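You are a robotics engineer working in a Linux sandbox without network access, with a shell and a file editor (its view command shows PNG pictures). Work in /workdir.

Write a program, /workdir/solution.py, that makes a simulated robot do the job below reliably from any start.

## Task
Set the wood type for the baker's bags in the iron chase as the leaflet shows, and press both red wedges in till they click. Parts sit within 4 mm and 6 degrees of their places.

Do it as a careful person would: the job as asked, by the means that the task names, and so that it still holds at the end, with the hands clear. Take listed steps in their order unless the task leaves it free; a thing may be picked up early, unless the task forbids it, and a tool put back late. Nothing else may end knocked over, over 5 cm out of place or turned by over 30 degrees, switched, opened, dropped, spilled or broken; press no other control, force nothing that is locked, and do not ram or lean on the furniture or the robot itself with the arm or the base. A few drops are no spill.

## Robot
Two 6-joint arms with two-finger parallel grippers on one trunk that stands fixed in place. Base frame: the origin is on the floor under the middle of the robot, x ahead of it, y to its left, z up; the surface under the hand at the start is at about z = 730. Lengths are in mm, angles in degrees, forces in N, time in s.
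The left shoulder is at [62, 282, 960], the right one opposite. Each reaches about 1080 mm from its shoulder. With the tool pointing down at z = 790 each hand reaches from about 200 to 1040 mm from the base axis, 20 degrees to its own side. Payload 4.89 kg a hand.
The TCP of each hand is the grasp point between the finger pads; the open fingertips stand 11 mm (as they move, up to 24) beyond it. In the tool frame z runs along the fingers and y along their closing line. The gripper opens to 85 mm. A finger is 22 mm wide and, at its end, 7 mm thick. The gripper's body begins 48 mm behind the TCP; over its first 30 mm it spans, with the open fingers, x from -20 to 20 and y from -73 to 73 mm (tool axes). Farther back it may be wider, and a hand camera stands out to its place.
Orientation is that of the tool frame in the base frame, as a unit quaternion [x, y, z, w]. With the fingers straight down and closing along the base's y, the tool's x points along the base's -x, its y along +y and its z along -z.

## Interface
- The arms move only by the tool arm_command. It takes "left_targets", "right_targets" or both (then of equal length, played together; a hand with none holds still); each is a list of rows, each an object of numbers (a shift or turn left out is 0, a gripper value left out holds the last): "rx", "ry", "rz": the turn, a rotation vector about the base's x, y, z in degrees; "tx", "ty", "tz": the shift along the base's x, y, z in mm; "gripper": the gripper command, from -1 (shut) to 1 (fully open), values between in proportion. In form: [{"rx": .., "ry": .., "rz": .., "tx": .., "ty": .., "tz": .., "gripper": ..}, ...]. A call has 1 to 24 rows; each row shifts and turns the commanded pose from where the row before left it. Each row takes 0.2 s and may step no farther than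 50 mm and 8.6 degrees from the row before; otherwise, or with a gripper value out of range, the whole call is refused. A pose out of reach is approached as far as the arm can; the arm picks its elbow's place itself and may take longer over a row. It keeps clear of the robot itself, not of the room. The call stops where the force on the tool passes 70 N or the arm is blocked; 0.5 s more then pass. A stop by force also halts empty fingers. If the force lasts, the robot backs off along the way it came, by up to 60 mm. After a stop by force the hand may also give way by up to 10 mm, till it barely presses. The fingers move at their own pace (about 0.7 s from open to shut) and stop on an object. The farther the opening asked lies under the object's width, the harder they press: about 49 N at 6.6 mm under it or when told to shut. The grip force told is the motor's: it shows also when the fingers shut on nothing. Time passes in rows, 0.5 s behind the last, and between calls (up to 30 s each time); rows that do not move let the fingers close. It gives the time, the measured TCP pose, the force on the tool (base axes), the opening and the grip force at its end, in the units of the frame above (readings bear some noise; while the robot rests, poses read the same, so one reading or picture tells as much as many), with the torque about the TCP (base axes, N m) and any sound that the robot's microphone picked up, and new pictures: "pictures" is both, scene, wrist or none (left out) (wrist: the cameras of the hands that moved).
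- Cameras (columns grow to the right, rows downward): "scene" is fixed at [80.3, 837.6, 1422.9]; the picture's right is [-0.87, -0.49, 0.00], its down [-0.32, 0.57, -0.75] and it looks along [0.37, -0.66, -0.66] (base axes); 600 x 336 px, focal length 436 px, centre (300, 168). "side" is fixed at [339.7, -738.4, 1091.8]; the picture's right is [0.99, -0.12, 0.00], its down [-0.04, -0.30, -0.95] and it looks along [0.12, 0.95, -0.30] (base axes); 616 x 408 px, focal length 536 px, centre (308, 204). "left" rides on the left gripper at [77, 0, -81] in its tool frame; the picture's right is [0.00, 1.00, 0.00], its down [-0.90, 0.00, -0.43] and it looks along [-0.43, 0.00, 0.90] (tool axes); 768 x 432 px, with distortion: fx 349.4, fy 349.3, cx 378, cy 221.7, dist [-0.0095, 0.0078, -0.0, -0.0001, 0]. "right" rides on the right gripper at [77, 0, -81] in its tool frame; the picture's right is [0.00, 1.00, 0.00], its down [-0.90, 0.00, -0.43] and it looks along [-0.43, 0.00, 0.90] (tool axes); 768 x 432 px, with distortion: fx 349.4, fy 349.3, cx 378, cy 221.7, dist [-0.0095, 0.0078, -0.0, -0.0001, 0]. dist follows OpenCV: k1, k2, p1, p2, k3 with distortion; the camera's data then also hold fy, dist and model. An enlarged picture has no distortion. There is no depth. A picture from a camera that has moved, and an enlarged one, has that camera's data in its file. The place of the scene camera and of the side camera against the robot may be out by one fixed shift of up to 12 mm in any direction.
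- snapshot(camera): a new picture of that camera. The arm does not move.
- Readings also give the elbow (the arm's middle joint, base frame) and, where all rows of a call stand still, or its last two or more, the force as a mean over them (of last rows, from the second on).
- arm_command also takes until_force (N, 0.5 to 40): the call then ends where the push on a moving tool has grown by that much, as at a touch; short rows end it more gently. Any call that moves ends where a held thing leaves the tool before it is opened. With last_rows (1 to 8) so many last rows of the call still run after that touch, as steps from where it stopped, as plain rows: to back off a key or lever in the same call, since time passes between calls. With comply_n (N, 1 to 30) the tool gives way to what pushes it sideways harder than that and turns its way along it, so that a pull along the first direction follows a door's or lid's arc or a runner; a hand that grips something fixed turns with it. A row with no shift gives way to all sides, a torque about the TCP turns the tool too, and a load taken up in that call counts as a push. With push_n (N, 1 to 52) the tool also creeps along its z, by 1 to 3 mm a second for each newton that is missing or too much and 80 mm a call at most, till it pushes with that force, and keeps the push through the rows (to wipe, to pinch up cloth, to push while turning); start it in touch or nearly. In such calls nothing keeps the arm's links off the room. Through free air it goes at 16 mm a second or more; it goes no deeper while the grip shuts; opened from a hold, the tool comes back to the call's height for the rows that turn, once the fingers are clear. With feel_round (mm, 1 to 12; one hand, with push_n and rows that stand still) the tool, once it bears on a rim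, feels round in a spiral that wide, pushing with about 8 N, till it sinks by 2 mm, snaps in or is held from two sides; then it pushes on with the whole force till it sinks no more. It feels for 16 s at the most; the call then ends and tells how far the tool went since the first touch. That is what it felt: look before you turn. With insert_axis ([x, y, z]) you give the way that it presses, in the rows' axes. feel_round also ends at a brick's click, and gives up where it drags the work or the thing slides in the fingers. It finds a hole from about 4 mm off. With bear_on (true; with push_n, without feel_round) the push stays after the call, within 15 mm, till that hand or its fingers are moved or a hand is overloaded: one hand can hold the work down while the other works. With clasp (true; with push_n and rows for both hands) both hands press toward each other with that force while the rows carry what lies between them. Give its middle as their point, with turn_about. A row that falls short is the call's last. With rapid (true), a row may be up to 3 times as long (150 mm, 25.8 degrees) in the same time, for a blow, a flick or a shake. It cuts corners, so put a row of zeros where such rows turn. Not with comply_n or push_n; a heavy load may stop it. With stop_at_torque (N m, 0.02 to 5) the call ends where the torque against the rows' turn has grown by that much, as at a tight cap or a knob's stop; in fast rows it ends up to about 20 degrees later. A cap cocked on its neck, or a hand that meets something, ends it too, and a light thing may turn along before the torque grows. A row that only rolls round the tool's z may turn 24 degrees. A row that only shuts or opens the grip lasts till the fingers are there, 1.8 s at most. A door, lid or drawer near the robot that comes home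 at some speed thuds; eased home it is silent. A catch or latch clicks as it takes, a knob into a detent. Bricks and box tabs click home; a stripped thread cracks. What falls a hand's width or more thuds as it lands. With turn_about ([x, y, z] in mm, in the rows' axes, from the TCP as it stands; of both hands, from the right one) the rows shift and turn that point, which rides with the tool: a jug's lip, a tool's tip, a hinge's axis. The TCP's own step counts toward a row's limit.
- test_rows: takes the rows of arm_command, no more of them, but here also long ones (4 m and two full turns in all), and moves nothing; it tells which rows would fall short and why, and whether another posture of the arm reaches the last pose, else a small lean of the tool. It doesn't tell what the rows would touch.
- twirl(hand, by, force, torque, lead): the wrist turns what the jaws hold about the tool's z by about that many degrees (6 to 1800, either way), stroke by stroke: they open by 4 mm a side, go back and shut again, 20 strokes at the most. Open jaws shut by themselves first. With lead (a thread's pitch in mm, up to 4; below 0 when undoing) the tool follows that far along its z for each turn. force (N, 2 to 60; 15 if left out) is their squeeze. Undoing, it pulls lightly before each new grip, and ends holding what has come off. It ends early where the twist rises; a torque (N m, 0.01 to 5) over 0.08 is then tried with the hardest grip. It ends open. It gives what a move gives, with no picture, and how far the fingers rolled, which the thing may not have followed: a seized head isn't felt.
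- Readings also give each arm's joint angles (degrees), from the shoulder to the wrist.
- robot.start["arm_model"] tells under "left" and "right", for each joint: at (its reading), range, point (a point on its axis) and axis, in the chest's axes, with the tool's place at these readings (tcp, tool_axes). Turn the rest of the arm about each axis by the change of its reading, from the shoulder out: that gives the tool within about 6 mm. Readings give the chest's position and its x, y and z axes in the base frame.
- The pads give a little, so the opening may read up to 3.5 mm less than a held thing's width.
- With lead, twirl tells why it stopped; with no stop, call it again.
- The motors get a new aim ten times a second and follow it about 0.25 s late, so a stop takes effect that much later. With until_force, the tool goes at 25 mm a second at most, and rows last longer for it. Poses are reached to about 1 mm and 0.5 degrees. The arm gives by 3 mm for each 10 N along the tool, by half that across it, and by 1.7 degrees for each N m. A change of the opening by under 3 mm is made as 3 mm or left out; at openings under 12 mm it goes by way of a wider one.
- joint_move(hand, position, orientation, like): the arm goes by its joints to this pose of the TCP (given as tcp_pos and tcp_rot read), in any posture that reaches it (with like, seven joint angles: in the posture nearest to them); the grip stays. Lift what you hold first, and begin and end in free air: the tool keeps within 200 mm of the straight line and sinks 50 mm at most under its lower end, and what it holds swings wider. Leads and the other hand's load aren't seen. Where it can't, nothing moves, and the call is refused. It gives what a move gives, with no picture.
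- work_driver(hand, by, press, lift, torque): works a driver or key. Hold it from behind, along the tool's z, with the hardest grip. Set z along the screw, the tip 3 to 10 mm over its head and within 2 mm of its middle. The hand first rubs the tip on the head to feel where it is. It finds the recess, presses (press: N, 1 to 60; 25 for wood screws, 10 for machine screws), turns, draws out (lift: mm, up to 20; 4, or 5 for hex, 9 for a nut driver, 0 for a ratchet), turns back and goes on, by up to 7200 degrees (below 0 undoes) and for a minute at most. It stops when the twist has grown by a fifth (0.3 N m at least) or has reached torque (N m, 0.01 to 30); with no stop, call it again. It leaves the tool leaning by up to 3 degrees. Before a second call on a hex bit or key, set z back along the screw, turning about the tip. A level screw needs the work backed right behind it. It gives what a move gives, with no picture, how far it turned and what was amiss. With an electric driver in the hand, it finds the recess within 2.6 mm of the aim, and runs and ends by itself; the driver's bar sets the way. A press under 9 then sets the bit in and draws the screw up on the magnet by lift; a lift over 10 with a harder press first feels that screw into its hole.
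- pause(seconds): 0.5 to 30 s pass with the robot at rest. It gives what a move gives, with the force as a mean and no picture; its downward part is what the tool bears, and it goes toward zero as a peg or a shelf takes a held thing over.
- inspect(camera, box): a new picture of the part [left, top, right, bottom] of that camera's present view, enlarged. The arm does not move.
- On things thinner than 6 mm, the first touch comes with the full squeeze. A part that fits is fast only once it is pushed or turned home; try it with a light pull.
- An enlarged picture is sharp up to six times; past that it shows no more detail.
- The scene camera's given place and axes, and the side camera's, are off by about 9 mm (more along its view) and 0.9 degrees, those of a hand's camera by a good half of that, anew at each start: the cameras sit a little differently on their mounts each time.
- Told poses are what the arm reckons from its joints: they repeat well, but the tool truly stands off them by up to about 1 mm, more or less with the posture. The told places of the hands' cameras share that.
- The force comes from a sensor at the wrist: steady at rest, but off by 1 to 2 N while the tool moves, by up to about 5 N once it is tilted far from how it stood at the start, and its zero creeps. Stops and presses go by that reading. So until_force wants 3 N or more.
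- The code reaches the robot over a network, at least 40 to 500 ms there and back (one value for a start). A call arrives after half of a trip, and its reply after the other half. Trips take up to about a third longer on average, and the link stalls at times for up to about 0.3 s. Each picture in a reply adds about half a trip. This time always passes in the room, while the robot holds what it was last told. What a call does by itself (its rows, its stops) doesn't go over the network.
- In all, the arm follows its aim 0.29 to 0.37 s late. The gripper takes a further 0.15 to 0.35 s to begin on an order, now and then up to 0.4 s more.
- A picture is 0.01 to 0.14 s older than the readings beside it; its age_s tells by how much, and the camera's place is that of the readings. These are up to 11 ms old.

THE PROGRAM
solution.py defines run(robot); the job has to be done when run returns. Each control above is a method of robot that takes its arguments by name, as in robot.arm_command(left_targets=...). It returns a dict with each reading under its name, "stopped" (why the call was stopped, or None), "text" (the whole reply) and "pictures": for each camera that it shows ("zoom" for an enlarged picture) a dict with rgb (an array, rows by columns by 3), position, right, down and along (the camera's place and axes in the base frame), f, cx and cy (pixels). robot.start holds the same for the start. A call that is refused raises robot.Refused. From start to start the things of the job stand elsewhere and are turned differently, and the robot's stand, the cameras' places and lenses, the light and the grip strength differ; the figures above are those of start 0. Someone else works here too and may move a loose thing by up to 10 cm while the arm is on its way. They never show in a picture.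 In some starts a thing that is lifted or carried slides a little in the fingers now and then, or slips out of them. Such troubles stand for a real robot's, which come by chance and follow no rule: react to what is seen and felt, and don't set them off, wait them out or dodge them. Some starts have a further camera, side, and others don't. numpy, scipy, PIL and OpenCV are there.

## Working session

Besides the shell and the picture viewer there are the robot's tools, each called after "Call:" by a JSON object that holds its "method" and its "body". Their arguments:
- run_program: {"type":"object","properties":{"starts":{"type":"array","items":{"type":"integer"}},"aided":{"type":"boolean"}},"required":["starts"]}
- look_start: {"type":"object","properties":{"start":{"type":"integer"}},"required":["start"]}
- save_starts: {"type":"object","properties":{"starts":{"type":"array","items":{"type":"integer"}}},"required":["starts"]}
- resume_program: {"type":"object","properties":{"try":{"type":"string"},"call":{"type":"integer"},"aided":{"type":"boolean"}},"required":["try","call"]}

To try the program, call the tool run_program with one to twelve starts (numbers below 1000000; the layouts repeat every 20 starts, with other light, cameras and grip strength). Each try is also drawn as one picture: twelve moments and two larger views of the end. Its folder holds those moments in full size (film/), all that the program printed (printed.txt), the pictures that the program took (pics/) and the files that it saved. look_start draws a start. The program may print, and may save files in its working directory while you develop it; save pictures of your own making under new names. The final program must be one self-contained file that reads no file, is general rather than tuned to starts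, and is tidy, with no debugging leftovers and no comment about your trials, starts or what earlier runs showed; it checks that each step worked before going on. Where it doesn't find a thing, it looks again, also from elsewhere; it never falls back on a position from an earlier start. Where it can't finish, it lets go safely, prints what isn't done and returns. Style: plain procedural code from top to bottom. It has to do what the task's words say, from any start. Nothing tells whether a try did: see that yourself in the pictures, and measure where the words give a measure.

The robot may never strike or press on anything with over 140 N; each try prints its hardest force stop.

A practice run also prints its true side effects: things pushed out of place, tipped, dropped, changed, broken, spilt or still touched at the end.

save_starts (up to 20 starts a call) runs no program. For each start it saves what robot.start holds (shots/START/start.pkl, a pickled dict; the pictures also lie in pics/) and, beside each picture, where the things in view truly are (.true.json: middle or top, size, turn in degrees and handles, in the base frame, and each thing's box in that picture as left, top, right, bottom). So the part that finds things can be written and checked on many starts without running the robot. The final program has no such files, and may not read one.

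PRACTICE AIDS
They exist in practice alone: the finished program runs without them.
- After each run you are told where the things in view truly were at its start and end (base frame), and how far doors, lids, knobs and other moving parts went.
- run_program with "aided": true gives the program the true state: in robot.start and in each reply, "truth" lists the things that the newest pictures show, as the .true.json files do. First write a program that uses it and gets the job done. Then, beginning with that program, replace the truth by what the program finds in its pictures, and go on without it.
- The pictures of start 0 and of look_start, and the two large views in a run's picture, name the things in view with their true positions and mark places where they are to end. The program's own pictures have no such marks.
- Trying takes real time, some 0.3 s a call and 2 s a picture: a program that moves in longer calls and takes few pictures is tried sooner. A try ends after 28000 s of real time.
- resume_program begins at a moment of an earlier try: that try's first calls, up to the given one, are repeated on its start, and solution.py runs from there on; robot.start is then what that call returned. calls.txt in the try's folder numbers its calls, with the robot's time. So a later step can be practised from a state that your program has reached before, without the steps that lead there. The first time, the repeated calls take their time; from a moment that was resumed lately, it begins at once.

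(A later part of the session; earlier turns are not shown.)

```bash
cd /workdir && ls runs/025_start3018 runs/025_start3018/film && cat runs/025_start3018/printed.txt && tail -5 runs/025_start3018/calls.txt | cut -c1-300; grep -c -i click runs/025_start*/calls.txt; grep -i -c thud runs/025_start*/calls.txt; cmp solution.py out/built.py && echo same
```

```text
runs/025_start3018:
calls.txt
film
film.png
pics
printed.txt
solution.py

runs/025_start3018/film:
00_0s.png
01_45s.png
02_88s.png
03_134s.png
04_192s.png
05_276s.png
06_387s.png
07_532s.png
08_734s.png
09_865s.png
10_1012s.png
11_1158s.png
Trying again: the letter R slipped out of the fingers.
Trying again: the letter E is no longer where it was.
FRESH BREAD is set, and both wedges have clicked in.
425 1142.7 s arm_command
426 1146.4 s arm_command
427 1150.0 s arm_command
428 1154.0 s arm_command
429 1157.4 s arm_command
runs/025_start3018/calls.txt:0
runs/025_start3034/calls.txt:0
runs/025_start3057/calls.txt:0
runs/025_start3060/calls.txt:0
runs/025_start3083/calls.txt:0
runs/025_start3108/calls.txt:0
runs/025_start3122/calls.txt:0
runs/025_start3144/calls.txt:0
runs/025_start3166/calls.txt:0
runs/025_start3187/calls.txt:0
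runs/025_start3213/calls.txt:0
runs/025_start3230/calls.txt:0
runs/025_start3018/calls.txt:0
runs/025_start3034/calls.txt:0
runs/025_start3057/calls.txt:0
runs/025_start3060/calls.txt:0
runs/025_start3083/calls.txt:0
runs/025_start3108/calls.txt:0
runs/025_start3122/calls.txt:0
runs/025_start3144/calls.txt:0
runs/025_start3166/calls.txt:0
runs/025_start3187/calls.txt:0
runs/025_start3213/calls.txt:0
runs/025_start3230/calls.txt:0
same
```

View /workdir/runs/025_start3018/film.png

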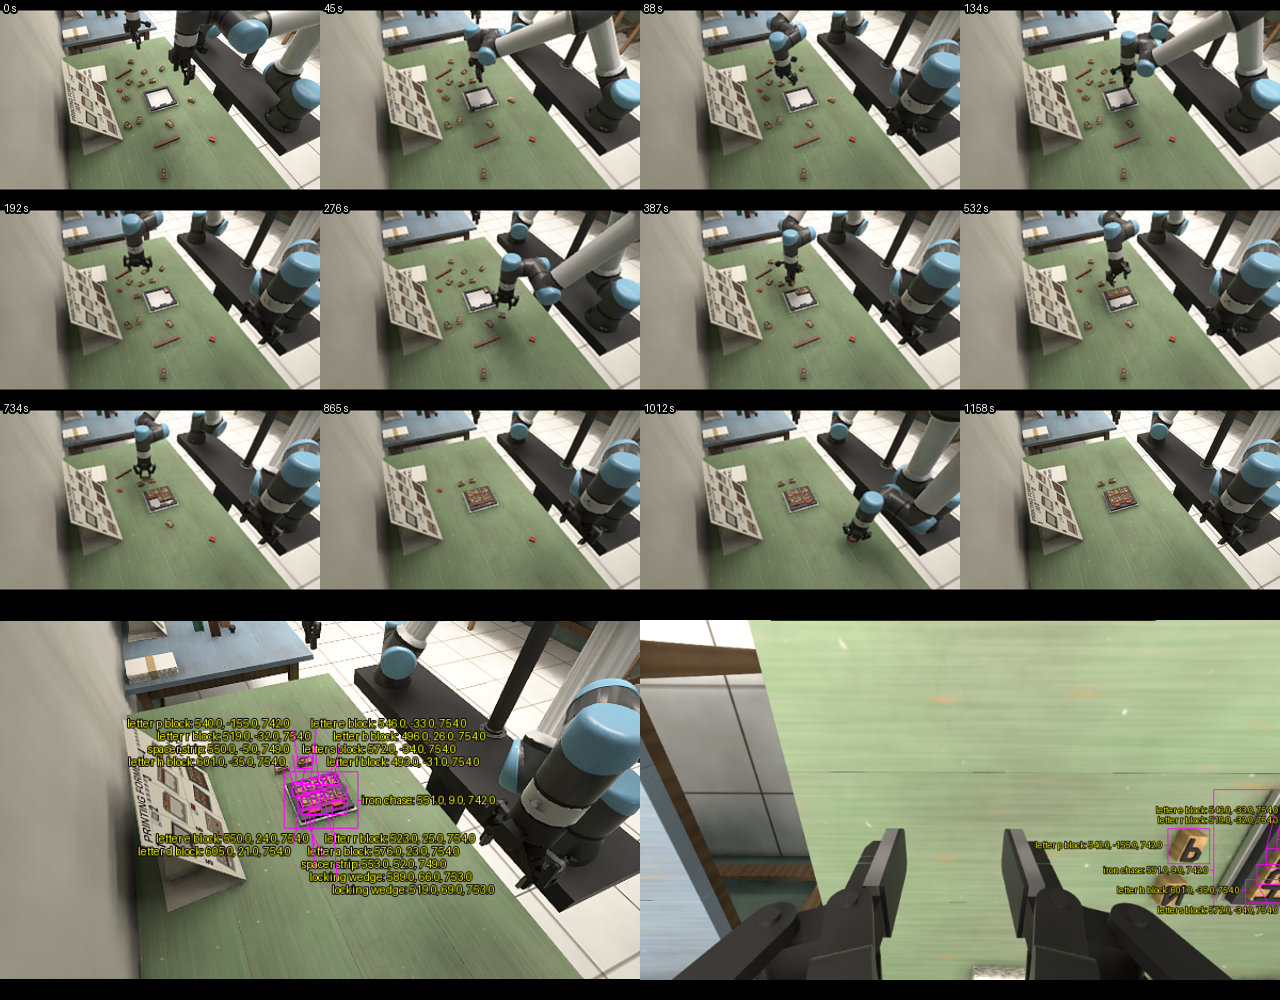

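```bash
cd /workdir && cat > out/check025.py <<'E'
import numpy as np, itertools
# chase x y yaw | f r e s h strip b r e a d strip wedge wedge (x y z yaw), copied from the run's report
D={
3018:"551 9 178|493 -31 754 178,523 25 754 178,550 24 754 178,572 -34 754 -2,601 -35 754 -2,550 -5 749 178,496 26 754 178,519 -32 754 178,546 -33 754 178,576 23 754 178,605 21 754 178,553 52 749 178,589 66 753 178,519 69 753 178",
3034:"466 0 -95|503 -60 754 -95,448 -28 754 -95,451 -1 754 -95,509 19 754 -95,512 48 754 -95,479 -2 749 85,446 -55 754 -95,505 -34 754 -95,507 -7 754 -95,453 26 754 -95,455 54 754 -95,422 4 749 -95,410 40 753 85,404 -30 753 85",
3057:"655 -66 5|708 -19 754 5,685 -78 754 5,658 -81 754 5,628 -26 754 -175,600 -29 754 -175,653 -53 749 5,712 -76 754 5,681 -21 754 5,655 -24 754 5,632 -83 754 5,603 -86 754 5,659 -110 749 5,695 -121 753 -175,626 -128 753 -175",
3060:"554 118 -80|606 70 754 -80,601 95 754 -80,596 122 754 -80,591 148 754 -80,586 176 754 100,511 110 749 -80,549 60 754 -80,545 87 754 -80,540 113 754 -80,535 139 754 -80,530 167 754 -80,567 120 749 100,490 142 753 -79,503 73 753 100",
3083:"772 39 107|715 81 754 107,723 56 754 107,785 45 754 107,738 5 754 -73,747 -23 754 -73,759 36 749 107,770 97 754 107,778 71 754 107,731 30 754 107,793 20 754 107,802 -7 754 107,814 51 749 -73,838 23 753 -73,818 90 753 -73",
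3108:"673 49 81|641 111 754 81,637 85 754 81,633 59 754 81,628 33 754 -99,624 4 754 -99,660 51 749 81,697 101 754 81,693 75 754 81,688 48 754 81,684 22 754 81,679 -6 754 81,717 41 749 81,737 73 753 81,726 4 753 81",
3122:"727 97 -179|671 54 754 -179,697 54 754 -179,724 55 754 -179,750 56 754 1,779 56 754 -179,726 141 749 -178,670 110 754 -179,698 111 754 -179,724 112 754 -179,751 112 754 -179,779 113 754 -179,726 83 749 -179,760 157 753 -179,690 155 753 1",
3144:"730 -69 90|688 -12 754 90,688 -38 754 90,745 -67 754 90,688 -91 754 90,687 -120 754 90,716 -69 749 -90,745 -13 754 90,745 -40 754 90,688 -65 754 90,744 -94 754 90,744 -122 754 90,774 -70 749 89,789 -34 753 -90,788 -104 753 90",
3166:"707 -106 -161|667 -164 754 -161,674 -101 754 -161,717 -147 754 -161,742 -138 754 19,769 -128 754 -161,711 -119 749 19,649 -110 754 -161,692 -155 754 -161,700 -92 754 -161,725 -84 754 -161,752 -74 754 -161,693 -64 749 -160,720 -39 753 19,654 -62 753 19",
3187:"587 21 10|636 72 754 10,618 11 754 10,584 63 754 10,558 59 754 10,529 54 754 -170,594 -22 749 10,645 16 754 10,610 68 754 10,592 7 754 10,565 2 754 10,538 -2 754 10,585 35 749 10,563 -43 753 -170,632 -31 753 -171",
3213:"581 21 92|537 76 754 92,538 50 754 92,539 23 754 92,540 -3 754 -88,541 -32 754 92,624 22 749 92,594 77 754 92,595 50 754 92,596 23 754 92,597 -3 754 92,598 -32 754 92,567 21 749 92,638 58 753 -88,641 -12 753 92",
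3230:"687 -136 -178|632 -180 754 -178,658 -179 754 -178,684 -121 754 -178,711 -177 754 -178,740 -176 754 2,687 -150 749 -178,630 -124 754 -178,657 -122 754 -178,685 -178 754 -178,711 -120 754 -178,739 -119 754 -178,685 -92 749 -177,650 -79 753 2,720 -76 753 -178"}
K='F R E S H strip B R E A D strip wedge wedge'.split()
W=dict(F=25,R=28,E=25.5,S=27.5,H=30.5,B=26.5,A=28.5,D=28)
goal=[]
for word,y in (('FRESH',42),('BREAD',-15)):
    x=136.5/2
    for c in word: goal.append((c,x-W[c]/2,y,754)); x-=W[c]
goal+=[('strip',0,13.5,749),('strip',0,-43.5,749),('wedge',35,-58.5,753),('wedge',-35,-58.5,753)]
for s,t in D.items():
    c,p=t.split('|');cx,cy,a=map(float,c.split());P=np.array([list(map(float,q.split())) for q in p.split(',')])
    r=np.radians(a);R=np.array([[np.cos(r),np.sin(r)],[-np.sin(r),np.cos(r)]]);L=(P[:,:2]-(cx,cy))@R.T
    used=set();worst=0;wa=0
    for k,x,y,z in goal:
        d,i=min((np.linalg.norm([*(L[i]-(x,y)),P[i,2]-z]),i) for i in range(14) if K[i]==k and i not in used);used.add(i)
        per=180 if k in('S','H','strip','wedge') else 360
        worst=max(worst,d);wa=max(wa,abs((P[i,3]-a+per/2)%per-per/2))
    print(s,'worst place %.1f mm, worst turn %.0f deg'%(worst,wa))
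E
python out/check025.py; cat runs/025_start*/printed.txt | sort | uniq -c; for d in runs/025_start*; do cmp $d/solution.py solution.py; done; grep -n -i "click" solution.py; grep -n -E "open\(|pickle|truth|trace|imwrite" solution.py; ls runs/025_start3060/pics | tail -4
```

```text
3018 worst place 1.5 mm, worst turn 0 deg
3034 worst place 1.8 mm, worst turn 0 deg
3057 worst place 1.6 mm, worst turn 0 deg
3060 worst place 2.0 mm, worst turn 1 deg
3083 worst place 1.8 mm, worst turn 0 deg
3108 worst place 1.6 mm, worst turn 0 deg
3122 worst place 2.0 mm, worst turn 1 deg
3144 worst place 2.2 mm, worst turn 1 deg
3166 worst place 1.9 mm, worst turn 1 deg
3187 worst place 2.2 mm, worst turn 1 deg
3213 worst place 1.5 mm, worst turn 0 deg
3230 worst place 1.9 mm, worst turn 1 deg
     12 FRESH BREAD is set, and both wedges have clicked in.
      1 Trying again: the letter B is no longer where it was.
      1 Trying again: the letter E is no longer where it was.
      1 Trying again: the letter F slipped out of the fingers.
      3 Trying again: the letter R is no longer where it was.
      2 Trying again: the letter R slipped out of the fingers.
      1 Trying again: the letter S slipped out of the fingers.
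      1 Trying again: the strip is no longer where it was.
773:    """Plays rows and tells whether all of them ran; notices clicks, and a part that leaves the fingers."""
776:    job['clicked'] |= any(sound in str(reading.get('heard')) for sound in ('snap', 'click'))
896:               disturbed=False, checked=None, clicked=False, presses={}, locked=set(), amiss=[])
1646:    """Presses a wedge down with shut fingers, harder and harder until it clicks."""
1659:        if job['clicked']:
1663:    expect(job['clicked'], 'the wedge did not click')
1665:    job['set'][index], job['clicked'] = ('wedge', place), False
1830:    undone += [f'wedge {index - LAST_STRIP} has not clicked in'
1832:    print('Not done: ' + '; '.join(undone) + '.' if undone else 'FRESH BREAD is set, and both wedges have clicked in.')
454_left.json
454_left.png
455_left.json
455_left.png
```

```bash
cd /workdir && sed -n 1640,1668p solution.py && sed -n 1790,1842p solution.py && python - <<'E'
import glob,cv2,numpy as np
ims=[]
for d in sorted(glob.glob('runs/025_start*')):
    f=sorted(glob.glob(d+'/pics/*.png'))[-2]
    im=cv2.resize(cv2.imread(f),(512,288),interpolation=cv2.INTER_AREA);cv2.putText(im,d[-4:],(5,22),0,0.7,(0,255,255),2);ims.append(im)
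cv2.imwrite('out/final_sheet.png',np.vstack([np.hstack(ims[i:i+3]) for i in range(0,12,3)]))
E
```

```text
    if index == FIRST_STRIP:
        push(job, (0, near[1, 3] - STRIP_SIDE / 2, 7), (0, 1, 0), place[1, 3] - near[1, 3] + 6)
    confirm(job, hand, kind, job['chase'] @ (place if kind == 'strip' else near))


def press_wedge(job, index):
    """Presses a wedge down with shut fingers, harder and harder until it clicks."""
    job['presses'][index] = job['presses'].get(index, 0) + 1
    place = at_height(job['set'][index][1], 0)
    grips = [pointing((0, 0, WEDGE_HEIGHT + fingertip(0)), yaw) for yaw in (90, 270)]
    way = choose_grip(job, grips, [job['chase'] @ place], heights(job))
    expect(way, 'I cannot reach the wedge to press it')
    hand = way[0]
    reckon_by(job, hand)
    tool = job['chase'] @ place @ way[1]
    expect(travel(job, hand, at_height(tool, cruise(job)), grip=0), 'the way to the wedge is blocked')
    touched = not move(job, hand, raised(tool, 6), step=4, force=5) or feel(job, hand, (0, 0, -10))
    for force in (15, 27, 39, 47, 52) if touched else ():
        command(job, hand, [dict(tx=0)] * 8, push_n=force)
        if job['clicked']:
            break
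    job['aim'][hand] = tool_pose(job, hand)
    rise(job, hand)
    expect(job['clicked'], 'the wedge did not click')
    job['locked'].add(index)
    job['set'][index], job['clicked'] = ('wedge', place), False


# ---------------------------------------------------------------- when a part has fallen
        return True
    return False


def work(job):
    survey(job)
    progress, steps = None, 0
    while True:
        now = len(job['set']), len(job['locked'])
        progress, steps = now, steps + 1 if now == progress else 0
        if steps > 30:
            raise GiveUp('the same step keeps going wrong')
        try:
            if steps and steps % 8 == 0 and not job['held']:
                chart_table(job, overview(job, steps // 8))
            if next_step(job):
                return
        except Mishap as mishap:
            print(f'Trying again: {mishap}.')


def clear_away(job):
    """Puts down what is still held, if need be where it is, and takes both hands clear."""
    for way in (put_back, put_back, set_down_here):
        if job['held']:
            with contextlib.suppress(GiveUp, Mishap):
                way(job)
    for hand in HANDS:
        park(job, hand)


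def set_down_here(job):
    held = job['held']
    feel(job, held['hand'], (0, 0, job['table'] - job['aim'][held['hand']][2, 3]), step=3)
    let_go(job, held['hand'], held['width'] + 8)


def report(job):
    undone = [f'the {name(kind)} (part {index + 1}) is not {"set" if index >= len(job["set"]) else "seen in its place"}'
              for index, (kind, _) in enumerate(ORDER) if index >= len(job['set']) or index in job['amiss']]
    undone += [f'wedge {index - LAST_STRIP} has not clicked in'
               for index in range(LAST_STRIP + 1, len(ORDER)) if index not in job['locked']]
    print('Not done: ' + '; '.join(undone) + '.' if undone else 'FRESH BREAD is set, and both wedges have clicked in.')


def run(robot):
    job = begin(robot)
    try:
        work(job)
    except (GiveUp, robot.Refused) as reason:
        print(f'Giving up: {reason}.')
    clear_away(job)
    report(job)
```

View /workdir/out/final_sheet.png

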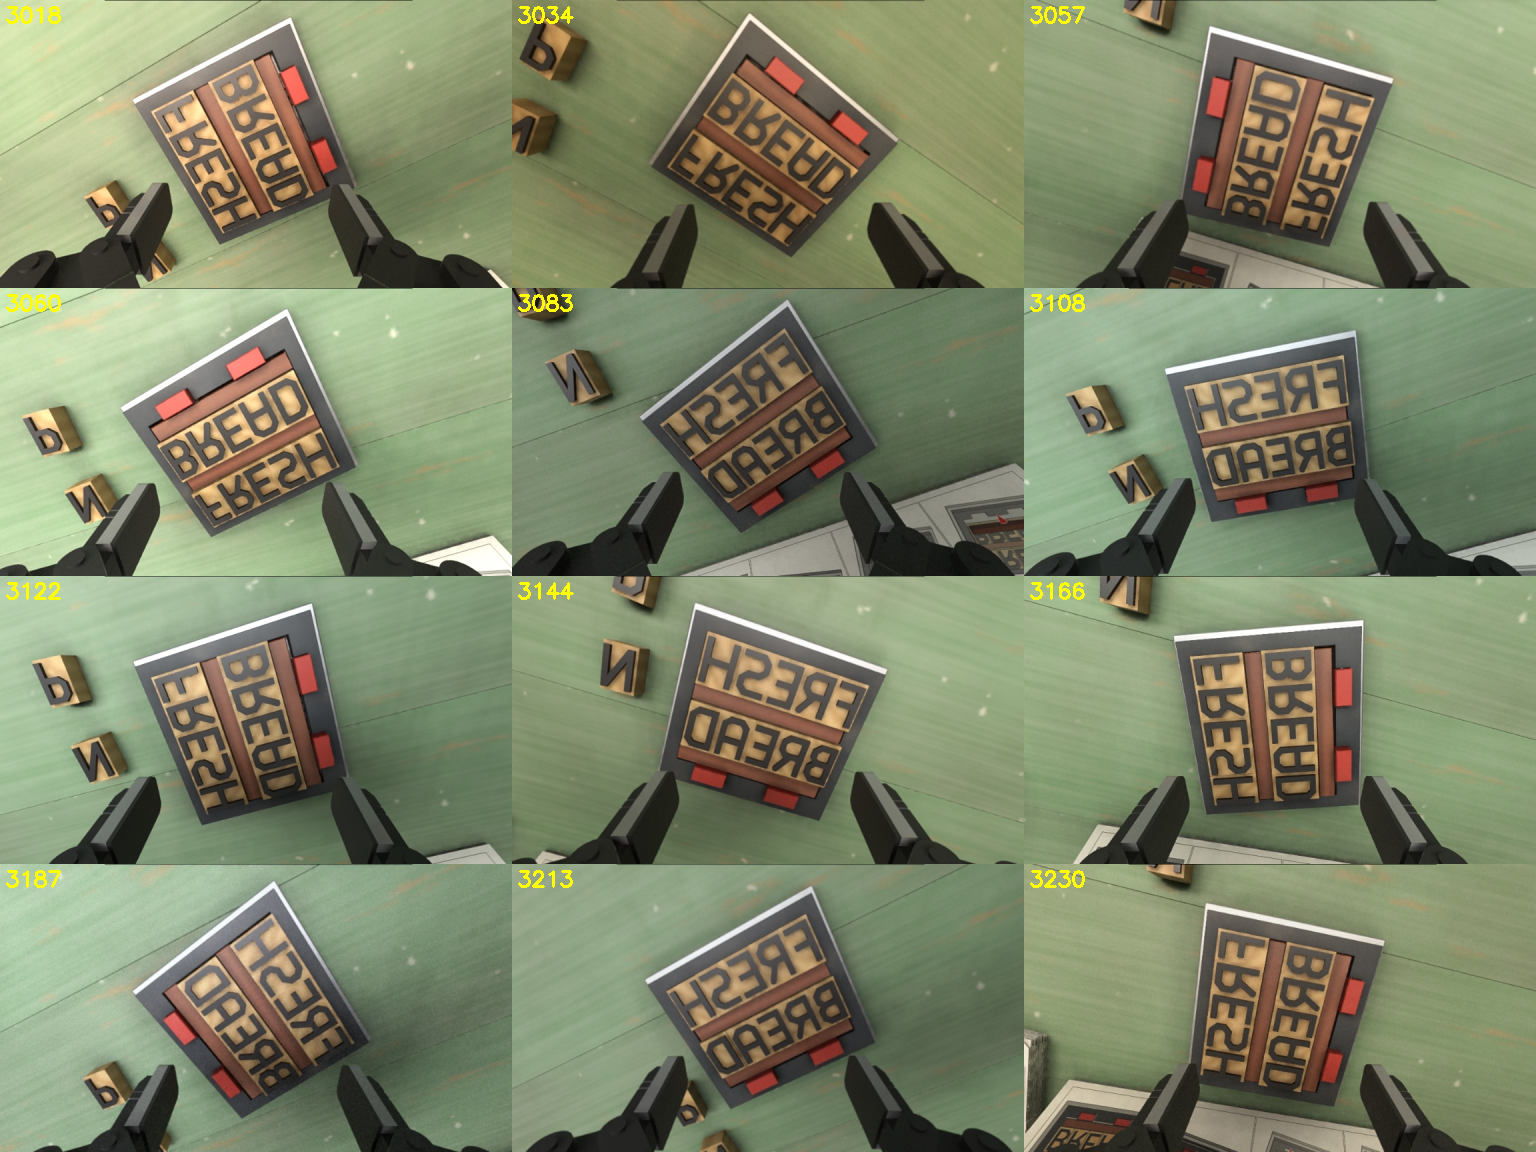

